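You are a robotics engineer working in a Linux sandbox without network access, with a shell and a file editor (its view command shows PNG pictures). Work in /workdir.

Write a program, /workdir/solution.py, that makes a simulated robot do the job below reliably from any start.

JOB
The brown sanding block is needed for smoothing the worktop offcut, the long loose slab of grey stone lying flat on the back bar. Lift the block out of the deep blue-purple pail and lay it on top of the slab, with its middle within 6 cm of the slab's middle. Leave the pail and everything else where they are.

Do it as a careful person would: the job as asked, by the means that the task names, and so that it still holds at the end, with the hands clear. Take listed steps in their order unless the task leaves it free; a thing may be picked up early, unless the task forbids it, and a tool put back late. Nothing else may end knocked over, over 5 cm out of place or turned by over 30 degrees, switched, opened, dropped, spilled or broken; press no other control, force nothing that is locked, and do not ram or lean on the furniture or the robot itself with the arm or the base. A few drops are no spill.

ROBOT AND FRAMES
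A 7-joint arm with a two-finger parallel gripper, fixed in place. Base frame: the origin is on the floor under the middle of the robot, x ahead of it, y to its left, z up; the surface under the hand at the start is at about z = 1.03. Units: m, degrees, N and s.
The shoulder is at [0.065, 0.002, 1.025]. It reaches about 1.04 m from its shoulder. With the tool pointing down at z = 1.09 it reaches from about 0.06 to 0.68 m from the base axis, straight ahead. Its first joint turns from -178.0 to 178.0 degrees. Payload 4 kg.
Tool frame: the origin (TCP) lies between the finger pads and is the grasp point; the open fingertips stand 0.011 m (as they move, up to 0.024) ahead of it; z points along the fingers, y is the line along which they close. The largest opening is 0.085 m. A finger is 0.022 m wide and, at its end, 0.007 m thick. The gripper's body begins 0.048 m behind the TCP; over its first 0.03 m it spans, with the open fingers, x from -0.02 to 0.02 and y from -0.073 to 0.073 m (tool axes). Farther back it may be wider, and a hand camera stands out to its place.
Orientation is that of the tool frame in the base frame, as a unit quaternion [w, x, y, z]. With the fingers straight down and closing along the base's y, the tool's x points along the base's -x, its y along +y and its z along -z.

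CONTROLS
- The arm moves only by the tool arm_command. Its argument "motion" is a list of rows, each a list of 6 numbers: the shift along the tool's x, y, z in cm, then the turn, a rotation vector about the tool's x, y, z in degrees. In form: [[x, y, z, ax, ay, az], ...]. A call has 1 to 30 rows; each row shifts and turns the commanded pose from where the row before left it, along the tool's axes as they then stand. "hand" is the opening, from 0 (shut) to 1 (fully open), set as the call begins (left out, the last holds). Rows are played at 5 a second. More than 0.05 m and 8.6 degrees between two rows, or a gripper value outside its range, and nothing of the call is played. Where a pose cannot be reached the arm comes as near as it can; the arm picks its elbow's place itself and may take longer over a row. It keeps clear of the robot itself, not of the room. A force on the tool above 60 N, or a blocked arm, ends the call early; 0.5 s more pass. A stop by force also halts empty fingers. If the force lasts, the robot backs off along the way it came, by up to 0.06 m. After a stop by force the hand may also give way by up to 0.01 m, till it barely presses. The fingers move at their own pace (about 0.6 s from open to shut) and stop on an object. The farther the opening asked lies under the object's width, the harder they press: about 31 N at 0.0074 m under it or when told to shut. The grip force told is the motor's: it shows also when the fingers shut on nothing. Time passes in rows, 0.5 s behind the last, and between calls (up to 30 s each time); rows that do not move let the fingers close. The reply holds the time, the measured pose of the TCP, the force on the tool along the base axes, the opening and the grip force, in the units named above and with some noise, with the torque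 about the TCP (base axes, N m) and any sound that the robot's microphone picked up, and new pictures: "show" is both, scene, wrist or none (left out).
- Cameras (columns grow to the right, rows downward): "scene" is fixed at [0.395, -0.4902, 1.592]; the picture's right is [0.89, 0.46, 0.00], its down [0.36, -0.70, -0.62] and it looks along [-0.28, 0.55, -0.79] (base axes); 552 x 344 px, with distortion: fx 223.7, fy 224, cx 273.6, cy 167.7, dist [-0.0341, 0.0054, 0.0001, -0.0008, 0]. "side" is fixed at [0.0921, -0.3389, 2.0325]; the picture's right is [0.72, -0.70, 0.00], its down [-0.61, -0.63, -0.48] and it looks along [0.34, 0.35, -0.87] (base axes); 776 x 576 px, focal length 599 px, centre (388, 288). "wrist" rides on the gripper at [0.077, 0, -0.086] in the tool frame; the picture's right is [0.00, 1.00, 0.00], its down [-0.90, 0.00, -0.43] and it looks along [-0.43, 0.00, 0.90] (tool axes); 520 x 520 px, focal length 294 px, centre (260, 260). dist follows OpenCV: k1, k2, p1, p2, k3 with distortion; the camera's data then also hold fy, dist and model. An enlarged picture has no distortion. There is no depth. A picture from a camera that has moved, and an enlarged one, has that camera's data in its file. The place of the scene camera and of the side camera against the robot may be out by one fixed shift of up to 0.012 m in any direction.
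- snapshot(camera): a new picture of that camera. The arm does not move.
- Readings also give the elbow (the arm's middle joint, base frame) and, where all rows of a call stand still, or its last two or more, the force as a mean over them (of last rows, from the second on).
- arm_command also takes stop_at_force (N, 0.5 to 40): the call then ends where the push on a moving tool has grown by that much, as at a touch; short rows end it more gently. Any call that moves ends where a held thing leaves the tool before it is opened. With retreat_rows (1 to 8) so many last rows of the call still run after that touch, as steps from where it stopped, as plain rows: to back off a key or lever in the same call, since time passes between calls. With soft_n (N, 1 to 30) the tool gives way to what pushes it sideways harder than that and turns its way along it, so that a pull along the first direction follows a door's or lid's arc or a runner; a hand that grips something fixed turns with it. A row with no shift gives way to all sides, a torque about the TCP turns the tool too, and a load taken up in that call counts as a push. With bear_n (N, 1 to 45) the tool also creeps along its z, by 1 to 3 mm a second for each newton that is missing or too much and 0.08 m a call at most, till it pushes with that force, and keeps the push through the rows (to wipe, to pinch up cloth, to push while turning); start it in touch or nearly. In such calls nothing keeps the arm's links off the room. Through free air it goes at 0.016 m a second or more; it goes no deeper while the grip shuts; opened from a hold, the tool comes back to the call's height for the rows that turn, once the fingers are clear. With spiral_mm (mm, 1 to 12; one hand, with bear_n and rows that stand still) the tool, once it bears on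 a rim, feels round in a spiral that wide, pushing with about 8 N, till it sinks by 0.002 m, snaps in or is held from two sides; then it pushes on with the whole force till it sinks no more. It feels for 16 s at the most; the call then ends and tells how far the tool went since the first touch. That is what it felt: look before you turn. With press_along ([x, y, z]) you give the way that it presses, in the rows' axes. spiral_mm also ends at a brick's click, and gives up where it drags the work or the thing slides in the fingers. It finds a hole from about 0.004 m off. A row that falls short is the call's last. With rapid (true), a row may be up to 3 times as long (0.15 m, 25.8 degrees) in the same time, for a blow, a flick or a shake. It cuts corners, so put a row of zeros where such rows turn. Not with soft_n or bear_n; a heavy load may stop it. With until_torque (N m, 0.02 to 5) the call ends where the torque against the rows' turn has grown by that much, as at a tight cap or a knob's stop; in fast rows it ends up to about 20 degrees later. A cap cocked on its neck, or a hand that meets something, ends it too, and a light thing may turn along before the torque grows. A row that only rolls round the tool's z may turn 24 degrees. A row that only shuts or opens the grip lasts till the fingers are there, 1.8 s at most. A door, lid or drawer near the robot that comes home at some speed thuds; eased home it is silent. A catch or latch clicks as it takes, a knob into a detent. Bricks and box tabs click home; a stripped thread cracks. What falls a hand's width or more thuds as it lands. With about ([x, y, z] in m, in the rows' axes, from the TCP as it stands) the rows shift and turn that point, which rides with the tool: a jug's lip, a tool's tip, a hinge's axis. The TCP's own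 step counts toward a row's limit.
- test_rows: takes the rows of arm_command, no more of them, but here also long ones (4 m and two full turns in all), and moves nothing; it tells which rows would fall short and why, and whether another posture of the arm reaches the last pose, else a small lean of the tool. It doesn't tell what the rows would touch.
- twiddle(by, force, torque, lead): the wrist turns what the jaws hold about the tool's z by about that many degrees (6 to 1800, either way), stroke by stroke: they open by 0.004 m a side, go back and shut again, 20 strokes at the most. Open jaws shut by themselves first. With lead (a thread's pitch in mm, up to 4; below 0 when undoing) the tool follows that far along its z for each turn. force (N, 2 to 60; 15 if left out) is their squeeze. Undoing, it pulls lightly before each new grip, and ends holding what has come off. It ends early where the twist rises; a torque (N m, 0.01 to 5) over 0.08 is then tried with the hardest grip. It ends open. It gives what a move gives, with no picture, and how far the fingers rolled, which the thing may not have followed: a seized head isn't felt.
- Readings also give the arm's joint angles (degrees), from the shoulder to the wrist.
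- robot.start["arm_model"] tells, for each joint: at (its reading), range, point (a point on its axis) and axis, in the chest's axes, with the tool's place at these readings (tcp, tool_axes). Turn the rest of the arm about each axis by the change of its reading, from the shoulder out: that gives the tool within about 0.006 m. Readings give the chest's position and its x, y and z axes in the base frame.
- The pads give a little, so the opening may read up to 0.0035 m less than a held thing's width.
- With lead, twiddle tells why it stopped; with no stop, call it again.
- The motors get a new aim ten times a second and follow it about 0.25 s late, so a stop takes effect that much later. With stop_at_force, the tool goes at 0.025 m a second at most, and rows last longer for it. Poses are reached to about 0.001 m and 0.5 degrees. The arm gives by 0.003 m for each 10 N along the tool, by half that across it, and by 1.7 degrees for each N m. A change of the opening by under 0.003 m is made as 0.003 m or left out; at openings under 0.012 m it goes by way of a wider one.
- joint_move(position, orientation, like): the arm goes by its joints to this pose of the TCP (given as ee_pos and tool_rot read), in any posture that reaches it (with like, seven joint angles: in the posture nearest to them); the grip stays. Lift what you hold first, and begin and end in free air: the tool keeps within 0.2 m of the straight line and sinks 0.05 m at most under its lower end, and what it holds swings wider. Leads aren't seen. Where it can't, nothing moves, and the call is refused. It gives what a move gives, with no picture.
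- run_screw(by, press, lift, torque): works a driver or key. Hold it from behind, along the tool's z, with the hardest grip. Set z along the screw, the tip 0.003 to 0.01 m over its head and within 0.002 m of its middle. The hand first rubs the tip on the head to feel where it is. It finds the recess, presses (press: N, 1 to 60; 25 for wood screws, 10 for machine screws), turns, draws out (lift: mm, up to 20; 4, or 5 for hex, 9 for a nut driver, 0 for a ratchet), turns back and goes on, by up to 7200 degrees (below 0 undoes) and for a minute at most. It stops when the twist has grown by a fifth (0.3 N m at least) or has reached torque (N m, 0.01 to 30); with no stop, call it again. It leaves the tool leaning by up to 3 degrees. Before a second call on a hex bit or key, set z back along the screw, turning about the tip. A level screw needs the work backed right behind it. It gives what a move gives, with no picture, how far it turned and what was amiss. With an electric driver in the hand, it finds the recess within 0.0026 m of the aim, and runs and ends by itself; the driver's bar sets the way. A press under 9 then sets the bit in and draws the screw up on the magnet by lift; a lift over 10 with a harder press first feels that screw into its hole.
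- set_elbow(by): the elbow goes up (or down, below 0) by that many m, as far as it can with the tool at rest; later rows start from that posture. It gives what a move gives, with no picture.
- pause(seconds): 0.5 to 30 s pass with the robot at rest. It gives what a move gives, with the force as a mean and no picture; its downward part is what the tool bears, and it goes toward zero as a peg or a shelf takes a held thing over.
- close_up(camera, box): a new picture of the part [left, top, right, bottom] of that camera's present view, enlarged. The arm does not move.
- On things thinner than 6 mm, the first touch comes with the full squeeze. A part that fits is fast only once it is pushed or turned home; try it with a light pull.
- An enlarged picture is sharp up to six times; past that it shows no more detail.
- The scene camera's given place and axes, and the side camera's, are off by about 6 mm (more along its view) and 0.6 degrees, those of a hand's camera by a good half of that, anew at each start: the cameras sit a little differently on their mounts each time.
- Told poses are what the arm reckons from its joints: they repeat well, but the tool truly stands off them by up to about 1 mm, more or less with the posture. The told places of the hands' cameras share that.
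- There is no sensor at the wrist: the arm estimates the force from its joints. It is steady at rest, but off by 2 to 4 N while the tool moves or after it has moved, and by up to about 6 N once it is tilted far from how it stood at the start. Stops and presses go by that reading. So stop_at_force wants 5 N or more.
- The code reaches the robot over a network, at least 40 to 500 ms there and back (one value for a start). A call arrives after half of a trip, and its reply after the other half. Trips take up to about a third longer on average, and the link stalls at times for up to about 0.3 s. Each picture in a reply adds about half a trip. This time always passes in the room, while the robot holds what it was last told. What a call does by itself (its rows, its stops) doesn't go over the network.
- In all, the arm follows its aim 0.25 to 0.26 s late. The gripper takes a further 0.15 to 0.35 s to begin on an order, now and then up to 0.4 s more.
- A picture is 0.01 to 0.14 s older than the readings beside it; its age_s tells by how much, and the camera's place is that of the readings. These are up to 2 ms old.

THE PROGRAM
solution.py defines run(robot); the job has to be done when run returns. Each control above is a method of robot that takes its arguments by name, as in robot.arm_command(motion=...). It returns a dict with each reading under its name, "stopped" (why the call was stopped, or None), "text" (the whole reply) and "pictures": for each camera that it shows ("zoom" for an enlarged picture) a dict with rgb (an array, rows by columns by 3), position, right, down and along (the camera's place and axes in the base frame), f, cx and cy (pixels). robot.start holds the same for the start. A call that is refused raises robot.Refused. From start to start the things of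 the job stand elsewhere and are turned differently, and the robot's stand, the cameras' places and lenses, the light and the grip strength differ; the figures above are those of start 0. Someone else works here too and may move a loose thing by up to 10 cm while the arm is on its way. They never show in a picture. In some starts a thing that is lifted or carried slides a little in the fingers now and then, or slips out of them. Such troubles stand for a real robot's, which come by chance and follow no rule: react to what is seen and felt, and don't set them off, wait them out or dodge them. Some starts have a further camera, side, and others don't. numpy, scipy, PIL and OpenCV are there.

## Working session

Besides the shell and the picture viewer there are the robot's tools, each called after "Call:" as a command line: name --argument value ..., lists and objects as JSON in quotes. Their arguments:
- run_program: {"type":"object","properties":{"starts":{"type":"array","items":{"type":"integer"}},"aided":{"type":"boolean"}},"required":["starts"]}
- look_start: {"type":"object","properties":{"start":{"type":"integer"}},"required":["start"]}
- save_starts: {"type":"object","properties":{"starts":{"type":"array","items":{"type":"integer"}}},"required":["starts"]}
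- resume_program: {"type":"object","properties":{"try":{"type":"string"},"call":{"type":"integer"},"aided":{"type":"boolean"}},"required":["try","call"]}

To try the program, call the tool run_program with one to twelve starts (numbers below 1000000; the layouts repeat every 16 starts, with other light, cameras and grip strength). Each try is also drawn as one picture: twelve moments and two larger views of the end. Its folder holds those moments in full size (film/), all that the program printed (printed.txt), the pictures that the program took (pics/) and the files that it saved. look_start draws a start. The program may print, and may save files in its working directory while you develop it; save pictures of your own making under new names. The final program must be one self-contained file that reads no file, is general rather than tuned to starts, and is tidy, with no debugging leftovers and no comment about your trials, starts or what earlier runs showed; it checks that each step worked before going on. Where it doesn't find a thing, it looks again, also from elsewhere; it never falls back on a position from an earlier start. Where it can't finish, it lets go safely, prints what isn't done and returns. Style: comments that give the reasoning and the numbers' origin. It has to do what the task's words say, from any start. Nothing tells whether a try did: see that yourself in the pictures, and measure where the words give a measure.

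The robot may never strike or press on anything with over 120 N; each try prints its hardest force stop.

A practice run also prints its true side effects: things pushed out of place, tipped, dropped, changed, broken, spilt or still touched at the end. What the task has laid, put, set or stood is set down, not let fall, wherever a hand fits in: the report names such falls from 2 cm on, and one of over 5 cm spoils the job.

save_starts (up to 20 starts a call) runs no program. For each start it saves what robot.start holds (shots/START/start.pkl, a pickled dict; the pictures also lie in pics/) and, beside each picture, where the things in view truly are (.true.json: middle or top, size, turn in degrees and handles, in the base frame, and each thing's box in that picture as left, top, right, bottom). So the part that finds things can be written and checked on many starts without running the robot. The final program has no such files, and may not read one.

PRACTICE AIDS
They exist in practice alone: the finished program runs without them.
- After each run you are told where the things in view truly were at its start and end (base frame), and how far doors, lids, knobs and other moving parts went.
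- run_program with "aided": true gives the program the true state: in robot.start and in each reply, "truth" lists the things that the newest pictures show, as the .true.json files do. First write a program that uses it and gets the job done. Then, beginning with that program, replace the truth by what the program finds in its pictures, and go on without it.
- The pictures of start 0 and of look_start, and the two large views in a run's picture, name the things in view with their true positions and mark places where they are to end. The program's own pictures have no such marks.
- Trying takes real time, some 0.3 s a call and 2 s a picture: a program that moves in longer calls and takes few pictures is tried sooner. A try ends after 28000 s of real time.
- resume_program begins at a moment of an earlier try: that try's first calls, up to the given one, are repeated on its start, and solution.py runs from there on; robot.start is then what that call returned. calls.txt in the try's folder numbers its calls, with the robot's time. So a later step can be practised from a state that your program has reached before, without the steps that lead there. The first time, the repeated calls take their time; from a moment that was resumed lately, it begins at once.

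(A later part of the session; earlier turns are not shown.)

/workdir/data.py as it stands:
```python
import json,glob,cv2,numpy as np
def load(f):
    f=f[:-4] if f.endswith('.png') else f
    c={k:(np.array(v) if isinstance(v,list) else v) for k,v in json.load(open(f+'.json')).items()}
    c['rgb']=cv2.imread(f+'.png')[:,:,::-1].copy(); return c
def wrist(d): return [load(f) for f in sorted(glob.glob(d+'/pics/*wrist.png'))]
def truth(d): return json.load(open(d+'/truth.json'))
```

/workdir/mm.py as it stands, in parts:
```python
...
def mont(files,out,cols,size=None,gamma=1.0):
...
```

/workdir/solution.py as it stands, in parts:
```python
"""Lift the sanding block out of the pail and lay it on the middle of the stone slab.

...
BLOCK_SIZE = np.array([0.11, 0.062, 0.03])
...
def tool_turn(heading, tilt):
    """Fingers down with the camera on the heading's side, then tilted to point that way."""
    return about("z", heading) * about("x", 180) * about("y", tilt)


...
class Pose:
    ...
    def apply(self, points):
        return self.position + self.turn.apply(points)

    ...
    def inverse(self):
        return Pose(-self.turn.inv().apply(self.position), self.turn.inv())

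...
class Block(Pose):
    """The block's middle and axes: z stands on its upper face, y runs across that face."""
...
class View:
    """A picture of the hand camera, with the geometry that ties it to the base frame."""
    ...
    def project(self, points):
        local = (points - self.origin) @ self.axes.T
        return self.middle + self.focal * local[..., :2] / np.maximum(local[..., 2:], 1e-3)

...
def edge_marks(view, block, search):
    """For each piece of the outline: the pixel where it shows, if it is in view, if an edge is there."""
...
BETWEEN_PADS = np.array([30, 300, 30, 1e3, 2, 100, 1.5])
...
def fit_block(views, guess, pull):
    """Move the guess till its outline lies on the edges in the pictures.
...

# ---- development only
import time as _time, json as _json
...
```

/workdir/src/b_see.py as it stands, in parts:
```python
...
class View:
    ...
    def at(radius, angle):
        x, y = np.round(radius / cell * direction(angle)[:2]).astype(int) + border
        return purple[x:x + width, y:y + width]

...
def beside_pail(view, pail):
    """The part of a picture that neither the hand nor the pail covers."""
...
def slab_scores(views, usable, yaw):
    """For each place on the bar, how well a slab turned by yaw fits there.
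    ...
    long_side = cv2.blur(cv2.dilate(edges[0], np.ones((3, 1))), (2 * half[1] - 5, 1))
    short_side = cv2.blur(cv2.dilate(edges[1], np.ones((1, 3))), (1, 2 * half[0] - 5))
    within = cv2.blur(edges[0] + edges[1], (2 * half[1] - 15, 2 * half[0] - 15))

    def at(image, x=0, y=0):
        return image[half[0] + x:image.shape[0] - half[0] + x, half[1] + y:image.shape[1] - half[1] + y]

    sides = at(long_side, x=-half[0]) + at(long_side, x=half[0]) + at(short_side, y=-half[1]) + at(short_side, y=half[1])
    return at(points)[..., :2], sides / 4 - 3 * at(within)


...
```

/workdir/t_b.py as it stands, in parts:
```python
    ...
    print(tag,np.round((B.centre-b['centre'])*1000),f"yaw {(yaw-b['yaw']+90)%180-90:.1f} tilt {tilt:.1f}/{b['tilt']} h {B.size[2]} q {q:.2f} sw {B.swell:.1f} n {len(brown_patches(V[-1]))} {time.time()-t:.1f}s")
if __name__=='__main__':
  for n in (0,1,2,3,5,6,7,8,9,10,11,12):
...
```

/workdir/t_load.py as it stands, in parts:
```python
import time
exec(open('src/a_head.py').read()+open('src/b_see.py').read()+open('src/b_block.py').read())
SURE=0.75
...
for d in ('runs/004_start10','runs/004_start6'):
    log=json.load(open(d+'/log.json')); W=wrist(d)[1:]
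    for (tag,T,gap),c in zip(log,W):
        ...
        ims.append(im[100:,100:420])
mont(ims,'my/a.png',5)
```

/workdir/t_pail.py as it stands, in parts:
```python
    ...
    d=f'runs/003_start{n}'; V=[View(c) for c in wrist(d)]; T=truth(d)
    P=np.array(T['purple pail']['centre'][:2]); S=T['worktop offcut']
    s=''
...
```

```bash
cd /workdir && head -c 9000 runs/007_start17/printed.txt | grep -v find_pail | cut -c1-210; ls runs/007_start17 runs/007_start17/pics | head -30
```

```text
1 arm_command 5 {'hand': 1.0} t 1.7 [0.2737, 0.2574, 1.3301] [ 49  -8   0  66   0  98 130] F [0.9, 1.1, -1.2] gap 0.0853 0.0 
2 joint_move 0 {} t 9.2 [0.35, 0.0777, 1.4303] [ 17 -10   1  49   0 106   0] F [1.4, 1.1, -0.6] gap 0.0853 0.2 
3 snapshot block [0.49, -0.2, 1.049] 0.0 0 offcut [0.501, 0.374, 1.04] -6.0 0
4 joint_move 0 {} t 12.6 [0.3464, 0.4103, 1.38] [54 10 -2 42  1 93  0] F [1.3, 1.2, -1.6] gap 0.0853 0.1 
5 snapshot block [0.49, -0.2, 1.049] 0.0 0 offcut [0.501, 0.374, 1.04] -6.0 0
6 joint_move 0 {} t 15.6 [0.3693, 0.5373, 1.3799] [59 13 -2 52  1 63  0] F [1.1, 1.3, -2.2] gap 0.0853 0.1 
7 snapshot block [0.49, -0.2, 1.049] 0.0 0 offcut [0.501, 0.374, 1.04] -6.0 0
8 joint_move 0 {} t 20.9 [0.3319, -0.1264, 1.4297] [-25 -10   1  50   0 106   0] F [0.4, 0.6, 0.5] gap 0.0853 0.1 
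9 snapshot block [0.49, -0.2, 1.049] 0.0 0 offcut [0.501, 0.374, 1.04] -6.0 0 pail [0.49, -0.2, 1.12] 0.0 0
   find_slab -> Slab(centre=array([0.5  , 0.376]), yaw=np.float64(-4.5)) (4.6s)
   find_block -> [Block([ 0.488 -0.186  1.054] yaw 0 slant 2.9 h 0.03), 0.375] (0.5s)
   find_block -> [Block([0.325 0.419 1.095] yaw -95 slant 23.8 h 0.11), 0.250] (0.6s)
   find_block -> [Block([0.641 0.568 1.095] yaw 72 slant 0.0 h 0.11), 0.031] (0.3s)
   find_block -> [Block([ 0.491 -0.194  1.055] yaw -0 slant 2.3 h 0.03), 1.000] (0.6s)
10 joint_move 0 {} t 30.0 [0.4542, -0.1291, 1.2999] [-21   0  -3  64   0  90   0] F [0.2, 0.1, 0.5] gap 0.0853 0.2 
11 snapshot block [0.49, -0.2, 1.049] 0.0 0 offcut [0.501, 0.374, 1.04] -6.0 0 pail [0.49, -0.2, 1.12] 0.0 0
   find_block -> [Block([ 0.493 -0.196  1.044] yaw -0 slant 4.0 h 0.03), 1.000] (0.2s)
12 arm_command 3 {} t 32.3 [0.4249, -0.1952, 1.3001] [-26   0   3  65   0  90   1] F [1.1, 0.3, 0.5] gap 0.0853 0.0 
13 snapshot block [0.49, -0.2, 1.049] 0.0 0 offcut [0.501, 0.374, 1.04] -6.0 0 pail [0.49, -0.2, 1.12] 0.0 0
   find_block -> [Block([ 0.493 -0.197  1.04 ] yaw -0 slant 2.3 h 0.03), 1.000] (1.0s)
   settled -> Block([ 0.493 -0.196  1.049] yaw -0 slant 0.0 h 0.03) (0.0s)
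   plan_grasp -> Grasp(Pose([ 0.493 -0.196  1.057] z [-0.208  0.    -0.978] x [-0.978  0.001  0.208]) gap 0.085 merit 0.0384 load Block([-0.002  0.     0.008] yaw -0 slant 168.0 h 0.03)) (0.5s)
14 arm_command 27 {'hand': 1.0} t 40.7 [0.4935, -0.1958, 1.2716] [ -14   21   14   39    0  111 -154] F [-0.7, 0.8, 1.0] gap 0.0853 0.1 
15 arm_command 1 {'stop_at_force': 8} t 41.7 [0.4919, -0.1963, 1.2732] [ -15   21   13   39    0  110 -154] F [1.9, 1.1, -0.3] gap 0.0853 0.1 
16 snapshot block [0.49, -0.2, 1.049] 0.0 0 offcut [0.501, 0.374, 1.04] -6.0 0 pail [0.49, -0.2, 1.12] 0.0 0
   follow_block -> Block([ 0.487 -0.202  1.049] yaw -0 slant 0.0 h 0.03) (0.0s)
17 arm_command 8 {'stop_at_force': 8} t 49.5 [0.4932, -0.1963, 1.1121] [ -15   32   14   53   -2  107 -153] F [-0.7, 0.1, 1.1] gap 0.0853 0.0 
18 snapshot block [0.49, -0.2, 1.049] 0.0 0 offcut [0.501, 0.374, 1.04] -6.0 0 pail [0.49, -0.2, 1.12] 0.0 0
   follow_block -> Block([ 0.487 -0.201  1.049] yaw -0 slant 0.0 h 0.03) (0.0s)
19 arm_command 15 {'stop_at_force': 7} t 53.9 [0.4866, -0.2007, 1.0573] [ -15   31   14   64   -2   96 -152] F [-1.3, 0.6, 0.7] gap 0.0853 0.0 
20 arm_command 1 {'hand': 0.0} t 56.0 [0.4867, -0.2008, 1.0578] [ -15   31   14   64   -2   96 -152] F [-0.1, -0.6, -0.1] gap 0.062 41.6 
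   pick -> Block([-0.002  0.     0.008] yaw -0 slant 168.0 h 0.03) (0.6s)
   plan_spot -> [0.5   0.376] (0.0s)
21 arm_command 13 {} t 59.6 [0.495, -0.1967, 1.293] [ -13   20   17   37   -2  110 -154] F [-0.1, 1.7, 1.0] gap 0.062 41.9 
22 snapshot block [0.501, -0.199, 1.286] 2.0 24 offcut [0.501, 0.374, 1.04] -6.0 0 pail [0.49, -0.2, 1.12] 0.0 0
   follow_block -> Block([ 0.502 -0.202  1.276] yaw -179 slant 20.2 h 0.03) (0.0s)
   plan_spot -> [0.5   0.376] (0.0s)
23 arm_command 28 {} t 63.3 [0.4964, -0.0755, 1.292] [  33   29   94   44  -37  118 -175] F [-0.4, 0.4, 0.0] gap 0.062 41.7 
24 snapshot block [0.502, -0.08, 1.286] -30.0 25 offcut [0.501, 0.374, 1.04] -6.0 0 pail [0.49, -0.2, 1.12] 0.0 0
   follow_block -> Block([ 0.502 -0.083  1.275] yaw 150 slant 20.7 h 0.03) (0.0s)
   plan_spot -> [0.5   0.376] (0.0s)
25 arm_command 24 {} t 64.9 [0.4958, -0.0734, 1.2923] [  34   29   97   45  -38  118 -175] F [-0.7, -0.2, -0.4] gap 0.062 42.5 
26 snapshot block [0.502, -0.078, 1.286] -30.0 25 offcut [0.501, 0.374, 1.04] -6.0 0 pail [0.49, -0.2, 1.12] 0.0 0
   follow_block -> Block([ 0.502 -0.08   1.275] yaw 149 slant 20.8 h 0.03) (0.0s)
   plan_spot -> [0.5   0.376] (0.0s)
27 arm_command 24 {} t 66.5 [0.4951, -0.0709, 1.2916] [  35   29   98   46  -38  117 -176] F [0.2, -0.1, -1.8] gap 0.062 41.9 
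28 snapshot block [0.501, -0.076, 1.285] -31.0 25 offcut [0.501, 0.374, 1.04] -6.0 0 pail [0.49, -0.2, 1.12] 0.0 0
   follow_block -> Block([ 0.501 -0.078  1.275] yaw 148 slant 21.1 h 0.03) (0.0s)
   plan_spot -> [0.5   0.376] (0.0s)
29 arm_command 24 {} t 68.0 [0.4944, -0.0681, 1.2905] [  36   30  101   47  -40  118 -175] F [1.3, 0.0, 0.8] gap 0.062 41.9 
30 snapshot block [0.5, -0.073, 1.284] -32.0 26 offcut [0.501, 0.374, 1.04] -6.0 0 pail [0.49, -0.2, 1.12] 0.0 0
   follow_block -> Block([ 0.5   -0.076  1.273] yaw 148 slant 21.3 h 0.03) (0.0s)
   plan_spot -> [0.5   0.376] (0.0s)
31 arm_command 24 {} t 69.6 [0.4941, -0.0677, 1.2903] [  36   30  101   47  -40  118 -176] F [0.8, 0.6, 0.3] gap 0.062 41.3 
32 snapshot block [0.5, -0.072, 1.284] -32.0 26 offcut [0.501, 0.374, 1.04] -6.0 0 pail [0.49, -0.2, 1.12] 0.0 0
   follow_block -> Block([ 0.5   -0.075  1.273] yaw 148 slant 21.2 h 0.03) (0.0s)
   plan_spot -> [0.5   0.376] (0.0s)
33 arm_command 24 {} t 71.2 [0.4945, -0.0657, 1.2892] [  37   31  103   47  -40  117 -175] F [-0.5, 0.9, -0.5] gap 0.062 41.6 
34 snapshot block [0.5, -0.071, 1.283] -32.0 26 offcut [0.501, 0.374, 1.04] -6.0 0 pail [0.49, -0.2, 1.12] 0.0 0
   follow_block -> Block([ 0.5   -0.074  1.272] yaw 147 slant 21.7 h 0.03) (0.0s)
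   plan_spot -> [0.5   0.376] (0.0s)
35 arm_command 24 {} t 72.8 [0.4937, -0.064, 1.2892] [  38   31  105   48  -42  118 -175] F [0.9, 0.4, 1.0] gap 0.062 41.6 
36 snapshot block [0.499, -0.069, 1.283] -33.0 26 offcut [0.501, 0.374, 1.04] -6.0 0 pail [0.49, -0.2, 1.12] 0.0 0
   follow_block -> Block([ 0.5   -0.072  1.272] yaw 147 slant 22.1 h 0.03) (0.0s)
   carry -> Block([-0.005 -0.003  0.019] yaw 1 slant 172.5 h 0.03) (0.5s)
37 arm_command 30 {'stop_at_force': 6} t 79.4 [0.4934, -0.0623, 1.2424] [  46   34  109   62  -39  109 -172] F [-1.2, 2.2, 0.1] gap 0.062 41.6 STOP stopped in row 26: the force on the tool changed by as much as
38 arm_command 30 {'stop_at_force': 6} t 81.0 [0.4938, -0.0628, 1.2408] [  46   34  109   62  -39  109 -172] F [0.4, 1.4, -1.5] gap 0.062 41.7 STOP stopped in row 4: the force on the tool changed by as much as 
39 arm_command 30 {'stop_at_force': 6} t 82.4 [0.4939, -0.0622, 1.2387] [  47   34  109   63  -39  108 -171] F [-0.5, 1.8, 1.6] gap 0.062 41.7 STOP stopped in row 3: the force on the tool changed by as much as 
   lower -> False (0.0s)
40 arm_command 1 {'hand': 1.0} t 83.8 [0.4942, -0.063, 1.2391] [  46   34  109   62  -39  108 -171] F [-0.2, 1.7, 1.1] gap 0.0853 0.1 
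   lay -> False (0.5s)
41 arm_command 30 {} t 85.7 [0.4935, -0.0629, 1.2916] [  39   31  104   48  -41  117 -176] F [0.6, 2.1, -1.3] gap 0.0853 0.0 
42 arm_command 4 {} t 86.7 [0.4931, -0.0639, 1.2911] [  39   31  106   49  -42  117 -176] F [-0.8, 0.5, 0.2] gap 0.0853 0.0 
43 arm_command 1 {'hand': 1.0} t 87.8 [0.4932, -0.0638, 1.2909] [  39   31  106   49  -42  117 -176] F [-0.8, 0.6, 0.2] gap 0.0853 0.1 
44 joint_move 0 {} t 97.6 [0.3497, 0.0776, 1.4303] [ 14 -10   0  49   0 106   0] F [1.7, 0.8, -0.7] gap 0.0853 0.1 
45 snapshot block [0.543, -0.001, 1.065] 16.0 180 offcut [0.501, 0.374, 1.04] -6.0 0
46 joint_move 0 {} t 100.9 [0.3461, 0.4096, 1.3797] [51 10 -6 41  2 93 -1] F [1.1, 1.7, -0.4] gap 0.0853 0.1 
47 snapshot block [0.543, -0.001, 1.065] 16.0 180 offcut [0.501, 0.374, 1.04] -6.0 0
48 joint_move 0 {} t 104.0 [0.3699, 0.537, 1.3801] [57 13 -4 51  1 64  0] F [3.0, 1.6, -0.6] gap 0.0853 0.1 
49 snapshot block [0.543, -0.001, 1.065] 16.0 180 offcut [0.501, 0.374, 1.04] -6.0 0
50 joint_move 0 {} t 109.2 [0.3314, -0.1268, 1.4304] [-25 -10   0  49   0 106   0] F [1.4, 0.5, 1.2] gap 0.0853 0.1 
51 snapshot block [0.543, -0.001, 1.065] 16.0 180 offcut [0.501, 0.374, 1.04] -6.0 0 pail [0.491, -0.209, 1.12] 1.0 0
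   find_slab -> Slab(centre=array([0.5 , 0.38]), yaw=np.float64(-4.5)) (4.1s)
   find_bl
runs/007_start17:
calls.txt
film
film.png
log.json
pics
printed.txt
solution.py

runs/007_start17/pics:
000_scene.json
000_scene.png
000_side.json
000_side.png
000_wrist.json
000_wrist.png
004_wrist.json
004_wrist.png
006_wrist.json
006_wrist.png
009_wrist.json
009_wrist.png
012_wrist.json
012_wrist.png
015_wrist.json
015_wrist.png
017_wrist.json
017_wrist.png
021_wrist.json
021_wrist.png
```

```bash
cd /workdir && for n in 16 17 18 19 21 22 23 24 25 26 27; do echo $n $(grep -c "left the tool" runs/007_start$n/printed.txt) $(grep -m2 "find_slab" runs/007_start$n/printed.txt | cut -c1-90); done; grep -h REFUSED runs/007_start*/printed.txt | cut -c1-110 | sort | uniq -c | sort -rn | head
```

```text
16 0 find_slab -> Slab(centre=array([0.502, 0.289]), yaw=np.float64(3.0)) (4.5s) find_slab -> Slab(centre=array([0.506, 0.294]), yaw=np.float64(3.0)) (4.2s)
17 0 find_slab -> Slab(centre=array([0.5 , 0.376]), yaw=np.float64(-4.5)) (4.6s) find_slab -> Slab(centre=array([0.5 , 0.38]), yaw=np.float64(-4.5)) (4.1s)
18 1 find_slab -> Slab(centre=array([0.563, 0.549]), yaw=np.float64(9.0)) (4.6s) find_slab -> None (4.5s)
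19 2 find_slab -> Slab(centre=array([0.594, 0.523]), yaw=np.float64(3.0)) (4.5s) find_slab -> None (4.1s)
21 1 find_slab -> Slab(centre=array([0.53, 0.46]), yaw=np.float64(0.0)) (4.6s) find_slab -> Slab(centre=array([0.53, 0.46]), yaw=np.float64(0.0)) (4.5s)
22 0 find_slab -> Slab(centre=array([0.555, 0.698]), yaw=np.float64(4.5)) (4.6s) find_slab -> None (4.3s)
23 0 find_slab -> Slab(centre=array([0.599, 0.475]), yaw=np.float64(-1.5)) (4.6s) find_slab -> None (4.2s)
24 0 find_slab -> Slab(centre=array([0.589, 0.55 ]), yaw=np.float64(-13.5)) (4.6s) find_slab -> None (4.4s)
25 0 find_slab -> Slab(centre=array([0.581, 0.338]), yaw=np.float64(-4.5)) (4.6s) find_slab -> None (4.2s)
26 0 find_slab -> Slab(centre=array([0.634, 0.356]), yaw=np.float64(0.0)) (4.5s) find_slab -> None (4.3s)
27 0 find_slab -> Slab(centre=array([0.507, 0.318]), yaw=np.float64(-3.0)) (4.6s) find_slab -> None (4.2s)
     99 REFUSED joint_move it found no way there; nothing moved [0.15550649771681174, 0.5416442641567144, 1.38] [80.0,
     48 REFUSED joint_move it found no way there; nothing moved [0.33189233611099495, -0.12678547852220984, 1.43] [-25
      2 REFUSED joint_move it found no way there; nothing moved [0.3497777478867205, 0.07764571353075622, 1.43] [15.00
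```

```bash
cd /workdir && cat > t_load2.py <<'EOF'
import time,sys,re,os
exec(open('solution.py').read().split('# ---- development')[0])
from data import *; from mm import mont
np.set_printoptions(precision=3,suppress=True)
def tool_of(v):
    y=v.axes[0]; z=0.9026*v.axes[2]-0.4305*v.axes[1]; R=Rotation.from_matrix(np.c_[np.cross(y,z),y,z]); return Pose(v.origin-R.apply([0.077,0,-0.086]),R)
def held(d):
    """(view, planned load, truth) of each look with a load"""
    log=json.load(open(d+'/log.json')); W=sorted(glob.glob(d+'/pics/*wrist.png'))[1:]; i=-1; cur=None; out=[]
    for l in open(d+'/printed.txt'):
        m=re.match(r'\s+pick -> Block\(\[(.*?)\] yaw (\S+) slant (\S+) h (\S+)\)',l)
        if m: cur=Block(np.array(m[1].split(),float),tool_turn(0,180-float(m[3])).inv(),BLOCK_SIZE)
        if 'carry ->' in l: cur=None
        m=re.match(r'(\d+) snapshot',l)
        if m:
            i+=1
            if cur and i<len(W): out.append((W[i],cur,log[m[1]]['sanding block']))
    return out
if __name__=='__main__':
  ims=[]
  for n in (16,17,18,19,21,22,23,24,25,26,27):
    for f,ld,b in held(f'runs/007_start{n}')[:5]:
        c=load(f); v=View(c,True); tool=tool_of(v); B,q=fit_block([v],tool*ld,BETWEEN_PADS); L=tool.inverse()*B
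        print(n,f[-13:-10],q,'est-truth',np.round((B.position-b['centre'])*1000),round(B.slant,1),b['tilt'],' vs plan',np.round((L.position-ld.position)*1000),round(L.slant-ld.slant,1), 'plan-truth',np.round(((tool*ld).position-b['centre'])*1000))
        if abs(L.slant-ld.slant)>4:
            im=c['rgb'][:,:,::-1].copy(); m,s,f=edge_marks(v,B,0.004)
            P=v.project(B.apply(np.array([[1,1,1],[-1,1,1],[-1,-1,1],[1,-1,1]])*B.size/2)); cv2.polylines(im,[P.astype(np.int32)],True,(255,255,0),1)
            for a,ss,ff in zip(m,s,f): cv2.circle(im,tuple(int(x) for x in a),3,(0,255,0) if ff else (0,0,255) if ss else (255,0,0),-1)
            cv2.putText(im,str(n),(110,130),0,0.8,(0,255,255),2); ims.append(im[100:,100:420])
  mont(ims[:15],'my/a.png',5)
EOF
python3 t_load2.py; ls runs/007_start19/pics | wc -l
```

```text
16 058 [0.75 0.75 1.   1.  ] est-truth [ 2. -1. -4.] 29.6 27  vs plan [0. 2. 5.] 1.7 plan-truth [ 2. -0.  2.]
16 061 [1. 1. 1. 1.] est-truth [ 2. -2. -3.] 27.9 27  vs plan [-0.  1.  5.] 0.2 plan-truth [ 1. -2.  2.]
16 064 [1. 1. 1. 1.] est-truth [ 2. -2. -2.] 27.6 27  vs plan [-0.  1.  4.] 0.5 plan-truth [ 1. -2.  2.]
16 066 [1. 1. 1. 1.] est-truth [ 2. -2. -2.] 27.9 27  vs plan [-0.  1.  4.] 0.4 plan-truth [ 1. -2.  2.]
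16 068 [1. 1. 1. 1.] est-truth [ 2. -2. -3.] 27.6 27  vs plan [-0.  1.  5.] 0.5 plan-truth [ 1. -1.  1.]
17 029 [1.  0.5 1.  1. ] est-truth [  1.  -3. -11.] 20.3 24  vs plan [-2. -2. 11.] 4.4 plan-truth [-3.  1. -1.]
17 032 [1.  0.5 1.  1. ] est-truth [  0.  -3. -11.] 20.7 25  vs plan [-3. -2. 11.] 4.5 plan-truth [-3.  2. -1.]
17 034 [1.  0.5 1.  1. ] est-truth [ -0.  -2. -11.] 20.8 25  vs plan [-3. -2. 10.] 4.7 plan-truth [-4.  3. -1.]
17 036 [1.  0.5 1.  1. ] est-truth [ -0.  -2. -10.] 20.9 25  vs plan [-3. -2. 10.] 4.7 plan-truth [-3.  3. -1.]
17 038 [1.  0.5 1.  1. ] est-truth [  0.  -3. -10.] 21.2 26  vs plan [-3. -2. 11.] 4.8 plan-truth [-3.  2. -1.]
18 028 [1.   1.   0.75 1.  ] est-truth [ 1. -3. -5.] 2.7 4  vs plan [-1.  3.  4.] -1.3 plan-truth [ 1. -1. -1.]
19 030 [1.   1.   0.75 1.  ] est-truth [ 1.  1. -7.] 1.7 2  vs plan [-2. -1. 11.] -4.7 plan-truth [ 1. -0.  4.]
19 033 [1. 1. 1. 1.] est-truth [-1.  0. -7.] 3.0 2  vs plan [-4. -1. 15.] -7.8 plan-truth [ 1. -0.  8.]
19 035 [1. 1. 1. 1.] est-truth [-0. -0. -7.] 0.3 1  vs plan [-4. -1. 15.] -7.7 plan-truth [ 0. -1.  8.]
19 155 [0.75 0.5  0.75 1.  ] est-truth [  4.   2. -14.] 12.6 0  vs plan [-3.  0. 14.] 12.6 plan-truth [2. 0. 1.]
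19 157 [1. 0. 1. 1.] est-truth [ 0.  0. -7.] 0.4 0  vs plan [-4. -1.  7.] -0.5 plan-truth [ 2. -0.  1.]
21 085 [1. 0. 1. 1.] est-truth [ 5.  3. -3.] 8.5 0  vs plan [-0. -3.  3.] -1.8 plan-truth [4. 1. 0.]
21 087 [1. 0. 1. 1.] est-truth [ 1.  6. -1.] 1.6 4  vs plan [-0. -3.  5.] -2.6 plan-truth [3. 3. 3.]
22 028 [1. 1. 1. 1.] est-truth [ 1. -1. -9.] 9.4 11  vs plan [-1.  0.  8.] -1.8 plan-truth [-0. -0. -1.]
22 031 [1. 1. 1. 1.] est-truth [-0. -3. -9.] 1.1 2  vs plan [-1.  1.  8.] -0.8 plan-truth [-0. -2. -1.]
22 033 [1.   1.   0.75 1.  ] est-truth [-0. -3. -9.] 0.3 1  vs plan [-1.  1.  8.] -1.1 plan-truth [ 0. -1. -1.]
22 035 [1. 1. 1. 1.] est-truth [-1. -3. -9.] 0.1 1  vs plan [-1.  1.  8.] -0.9 plan-truth [-0. -2. -1.]
23 028 [1.    0.    0.667 1.   ] est-truth [-2.  0. -4.] 1.7 0  vs plan [-1.  0.  5.] -1.5 plan-truth [-2.  0.  1.]
23 032 [1. 0. 1. 1.] est-truth [-1. -1. -5.] 1.9 2  vs plan [-1.  0.  5.] 0.1 plan-truth [-2. -1.  1.]
23 034 [1. 0. 1. 1.] est-truth [-1.  0. -7.] 2.4 1  vs plan [-1.  0.  7.] 3.2 plan-truth [-2. -1. -0.]
24 028 [1. 1. 1. 1.] est-truth [-1.  0. -5.] 6.0 7  vs plan [-1.  1.  7.] -4.3 plan-truth [-2.  2.  2.]
24 032 [1. 1. 1. 1.] est-truth [-0. -0. -5.] 3.5 2  vs plan [-2.  2. 11.] -7.8 plan-truth [-2.  1.  6.]
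24 034 [1. 1. 1. 1.] est-truth [-0. -0. -5.] 0.2 1  vs plan [-2.  2. 11.] -7.9 plan-truth [-2.  0.  6.]
25 028 [1. 0. 1. 1.] est-truth [-1. -0.  1.] 1.1 0  vs plan [ 3. -0. -0.] 1.1 plan-truth [-3. -1.  0.]
25 031 [1. 0. 1. 1.] est-truth [-1. -1.  0.] 1.4 1  vs plan [2. 0. 1.] -0.1 plan-truth [-3. -2.  0.]
26 030 [1.    0.    0.667 1.   ] est-truth [ 1. -0. -1.] 6.0 6  vs plan [-0. -0. -0.] 0.1 plan-truth [ 1. -0. -1.]
26 033 [1. 0. 1. 1.] est-truth [ 1. -1. -1.] 0.6 0  vs plan [-1.  0. -1.] -1.0 plan-truth [ 1.  0. -1.]
27 029 [1. 1. 1. 1.] est-truth [ 2. -2. -3.] 5.4 6  vs plan [ 0. -0.  3.] -0.7 plan-truth [ 2. -2. -0.]
27 032 [1. 1. 1. 1.] est-truth [ 1. -1. -5.] 6.1 5  vs plan [-2.  0. 12.] -7.5 plan-truth [ 1. -0.  8.]
27 034 [1.   1.   0.75 1.  ] est-truth [ 1. -0. -4.] 0.3 1  vs plan [-2.  0. 12.] -7.4 plan-truth [ 1. -1.  8.]
242
```

View /workdir/my/a.png

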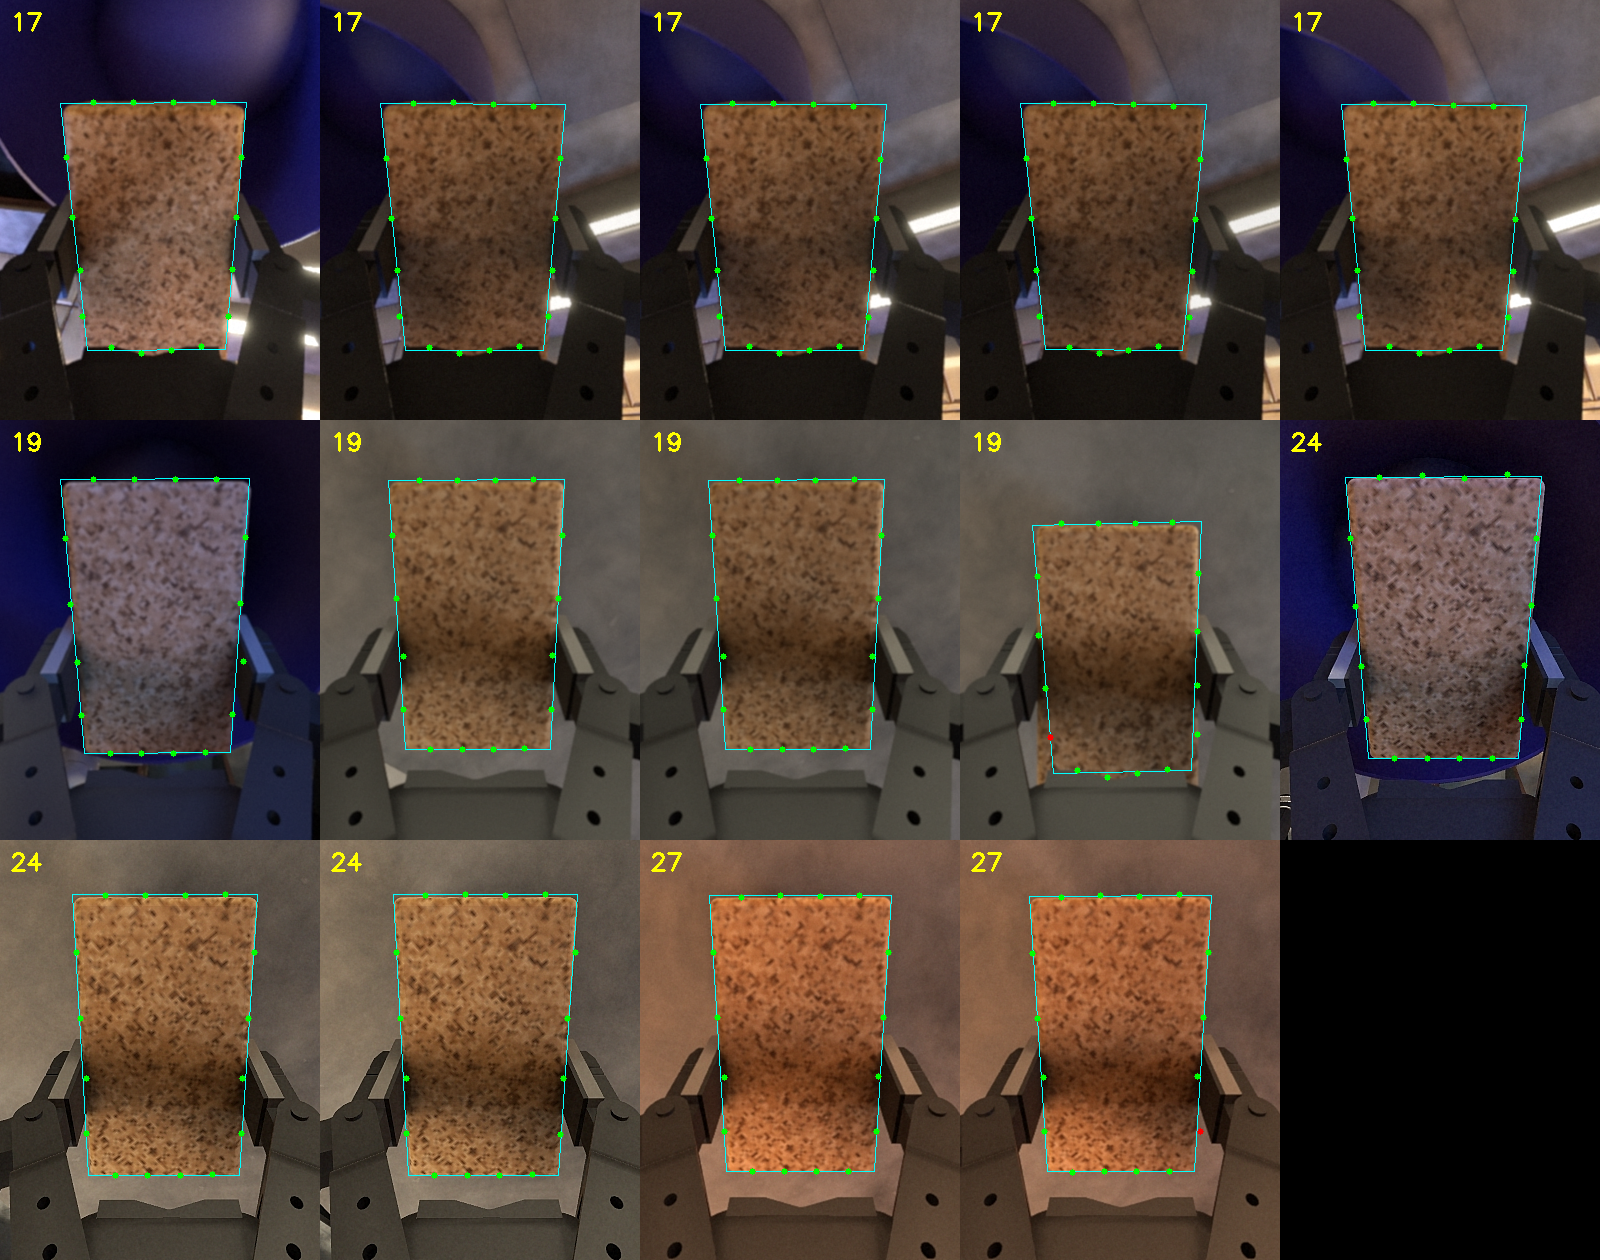

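```bash
cd /workdir && cat > t_slab2.py <<'EOF'
import time,sys,re,os
src=open('src/a_head.py').read()+open('src/b_see.py').read()
src=src.replace("    return at(points)[..., :2], sides / 4 - 3 * at(within)","""    e=edges[0]+edges[1]; H,W=2 * half[1] - 15, 2 * half[0] - 15
    worst=cv2.dilate(cv2.blur(e,(49,49)),np.ones((W-48,H-48)))*49*49/(H*W)
    return at(points)[..., :2], sides / 4, at(within), at(within-worst)""")
exec(src)
from data import *
from multiprocessing import Pool
cv2.setNumThreads(1)
def surveys(d):
    log=json.load(open(d+'/log.json')); W=sorted(glob.glob(d+'/pics/*wrist.png'))[1:]; i=-1; out=[]; last=[]; prev=''
    for l in open(d+'/printed.txt'):
        m=re.match(r'(\d+) snapshot',l)
        if m: i+=1; n=m[1]; last.append(W[i])
        if 'find_slab' in l and len(last)>=4:
            o=[load(f)['position'] for f in last[-4:]]
            if np.linalg.norm(o[0]-[0.364,0.081,1.545])<0.03: out.append((last[-4:],log[n]))
    return out
def one(a):
    n,k,(fs,T)=a
    V=[View(load(f)) for f in fs]; P=np.array(T['purple pail']['centre'][:2]); S=np.array(T['worktop offcut']['centre'][:2])
    us=[beside_pail(v,P) for v in V]
    fits=[(*slab_scores(V,us,y),y) for y in np.arange(-30,30.1,1.5)]
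    s=f'{n} {k} '
    for name,fn in (('w3',lambda f:f[1]-3*f[2]),('w1',lambda f:f[1]-f[2]),('r3',lambda f:f[1]-3*f[3]),('r2',lambda f:f[1]-2*f[3]),('r5',lambda f:f[1]-5*f[3])):
        b=max(fits,key=lambda f:fn(f).max()); sc=fn(b); c=b[0][np.unravel_index(sc.argmax(),sc.shape)]
        rv=max(fn(f)[np.linalg.norm(f[0]-c,axis=-1)>0.04].max() for f in fits)
        s+=f'| {name} {np.linalg.norm(c-S)*1000:3.0f} {sc.max():.2f} {sc.max()-rv:.2f} '
    return s
jobs=[(n,k,x) for n in (16,17,18,19,21,22,23,24,25,26,27) for k,x in enumerate(surveys(f'runs/007_start{n}')) if k in (0,1,2)]
print(len(jobs),os.cpu_count())
with Pool(8) as p:
    for s in p.map(one,jobs): print(s)
EOF
python3 t_slab2.py; grep -h STOP runs/007_start*/printed.txt | cut -c1-175 | awk '{print $2,$4,$5,$8,$9,$10}' | head -50
```

```text
33 2
16 0 | w3   6 0.57 0.37 | w1   6 0.85 0.33 | r3   6 0.69 0.33 | r2   6 0.78 0.34 | r5   6 0.49 0.17 
16 1 | w3   3 0.57 0.37 | w1   2 0.83 0.33 | r3   2 0.68 0.36 | r2   2 0.78 0.35 | r5   3 0.49 0.19 
16 2 | w3   3 0.52 0.32 | w1   3 0.82 0.31 | r3   3 0.63 0.32 | r2   3 0.75 0.33 | r5   3 0.41 0.12 
17 0 | w3   2 0.62 0.40 | w1   2 0.83 0.32 | r3   2 0.71 0.39 | r2   2 0.79 0.35 | r5   2 0.56 0.28 
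17 1 | w3   6 0.46 0.23 | w1   6 0.78 0.29 | r3   6 0.67 0.32 | r2   6 0.76 0.31 | r5   6 0.49 0.21 
17 2 | w3   6 0.31 0.09 | w1   6 0.72 0.25 | r3   6 0.68 0.37 | r2   6 0.76 0.32 | r5   6 0.51 0.22 
18 0 | w3   7 0.68 0.39 | w1   3 0.88 0.32 | r3   7 0.77 0.37 | r2   3 0.84 0.36 | r5   7 0.64 0.38 
18 1 | w3   7 0.32 0.13 | w1   7 0.75 0.25 | r3   7 0.73 0.35 | r2   7 0.81 0.32 | r5   7 0.57 0.30 
18 2 | w3   7 0.33 0.15 | w1   7 0.76 0.25 | r3   7 0.73 0.34 | r2   7 0.81 0.32 | r5   7 0.56 0.31 
19 0 | w3   6 0.70 0.42 | w1   3 0.88 0.34 | r3   6 0.80 0.38 | r2   3 0.85 0.34 | r5   9 0.69 0.35 
19 1 | w3   3 0.34 0.12 | w1   3 0.76 0.25 | r3   6 0.75 0.38 | r2   3 0.82 0.36 | r5   6 0.61 0.28 
19 2 | w3   3 0.32 0.10 | w1   3 0.75 0.25 | r3   3 0.74 0.36 | r2   3 0.82 0.35 | r5   3 0.60 0.27 
21 0 | w3   7 0.58 0.15 | w1   7 0.78 0.13 | r3   7 0.69 0.18 | r2   7 0.75 0.16 | r5   7 0.56 0.21 
21 1 | w3   7 0.58 0.16 | w1   7 0.78 0.15 | r3   7 0.69 0.19 | r2   7 0.75 0.17 | r5   7 0.56 0.22 
21 2 | w3   7 0.59 0.16 | w1   7 0.78 0.15 | r3   7 0.69 0.19 | r2   7 0.75 0.17 | r5   7 0.57 0.22 
22 0 | w3   9 0.59 0.40 | w1   6 0.85 0.36 | r3   9 0.70 0.38 | r2   6 0.80 0.35 | r5   9 0.52 0.25 
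22 1 | w3   9 0.23 0.04 | w1   6 0.71 0.25 | r3   6 0.66 0.36 | r2   6 0.75 0.37 | r5   6 0.46 0.19 
22 2 | w3   6 0.26 0.08 | w1   6 0.74 0.31 | r3   6 0.69 0.39 | r2   6 0.79 0.42 | r5   6 0.50 0.25 
23 0 | w3   9 0.69 0.39 | w1   9 0.87 0.33 | r3   9 0.79 0.37 | r2   9 0.84 0.32 | r5   9 0.68 0.34 
23 1 | w3   9 0.27 0.02 | w1   9 0.73 0.25 | r3   9 0.71 0.33 | r2   9 0.79 0.32 | r5   9 0.55 0.18 
23 2 | w3   9 0.30 0.05 | w1   9 0.74 0.26 | r3   9 0.73 0.33 | r2   9 0.81 0.33 | r5   9 0.58 0.22 
24 0 | w3   3 0.61 0.39 | w1   3 0.83 0.33 | r3   3 0.72 0.35 | r2   3 0.80 0.32 | r5   3 0.58 0.31 
24 1 | w3   1 0.28 0.05 | w1   1 0.73 0.25 | r3   1 0.70 0.41 | r2   1 0.78 0.37 | r5   1 0.53 0.26 
24 2 | w3   1 0.23 0.02 | w1   1 0.68 0.19 | r3   1 0.66 0.37 | r2   1 0.74 0.32 | r5   1 0.49 0.23 
25 0 | w3   4 0.70 0.30 | w1   4 0.86 0.24 | r3   4 0.79 0.33 | r2   4 0.84 0.29 | r5   4 0.68 0.36 
25 1 | w3   4 0.30 0.08 | w1   4 0.73 0.19 | r3   4 0.74 0.28 | r2   4 0.81 0.25 | r5   7 0.61 0.32 
25 2 | w3   7 0.32 0.09 | w1   4 0.74 0.20 | r3   7 0.76 0.33 | r2   4 0.82 0.28 | r5   7 0.63 0.34 
26 0 | w3   6 0.69 0.21 | w1   6 0.83 0.18 | r3   6 0.77 0.24 | r2   6 0.81 0.22 | r5   6 0.69 0.29 
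26 1 | w3   6 0.34 0.12 | w1   4 0.72 0.22 | r3   6 0.73 0.26 | r2   6 0.79 0.25 | r5   6 0.61 0.30 
26 2 | w3   6 0.38 0.11 | w1   6 0.75 0.23 | r3   6 0.77 0.27 | r2   6 0.82 0.25 | r5   6 0.66 0.31 
27 0 | w3   6 0.56 0.33 | w1   8 0.85 0.33 | r3   6 0.68 0.33 | r2   6 0.78 0.35 | r5   6 0.48 0.16 
27 1 | w3 679 0.22 0.01 | w1   6 0.73 0.23 | r3   6 0.64 0.22 | r2   6 0.75 0.26 | r5   6 0.40 0.07 
27 2 | w3   6 0.22 0.01 | w1   6 0.73 0.24 | r3   6 0.65 0.24 | r2   6 0.76 0.27 | r5   6 0.42 0.11 
arm_command {'stop_at_force': 6} [0.4453, -0.1399, 1.115]
arm_command {'stop_at_force': 6} [0.4856, 0.2793, 1.071]
arm_command {'stop_at_force': 6} [0.4934, -0.0623, 1.2424]
arm_command {'stop_at_force': 6} [0.4938, -0.0628, 1.2408]
arm_command {'stop_at_force': 6} [0.4939, -0.0622, 1.2387]
arm_command {'stop_at_force': 6} [0.5069, 0.3447, 1.0726]
arm_command {} t 0.4534, 1.1053] [
arm_command {'stop_at_force': 6} [0.5895, 0.4147, 1.0848]
arm_command {'stop_at_force': 6} [0.5834, 0.4045, 1.0856]
arm_command {'stop_at_force': 6} [0.5831, 0.4042, 1.0849]
arm_command {} t 0.402, 1.1433] [38
arm_command {} t 0.4013, 1.1093] [38
arm_command {'stop_at_force': 6} [0.5874, 0.4039, 1.0837]
arm_command {'stop_at_force': 6} [0.5596, 0.4431, 1.0846]
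arm_command {} t -0.1544, 1.1437] [-11
arm_command {'stop_at_force': 6} [0.5483, 0.4756, 1.0842]
arm_command {'stop_at_force': 6} [0.4764, 0.4355, 1.0718]
arm_command {'stop_at_force': 6} [0.6178, 0.4709, 1.0756]
arm_command {'stop_at_force': 6} [0.5549, 0.4436, 1.0773]
arm_command {'stop_at_force': 6} [0.5764, 0.338, 1.0749]
arm_command {'stop_at_force': 6} [0.6452, 0.3609, 1.0739]
arm_command {'stop_at_force': 6} [0.4948, 0.311, 1.0805]
```

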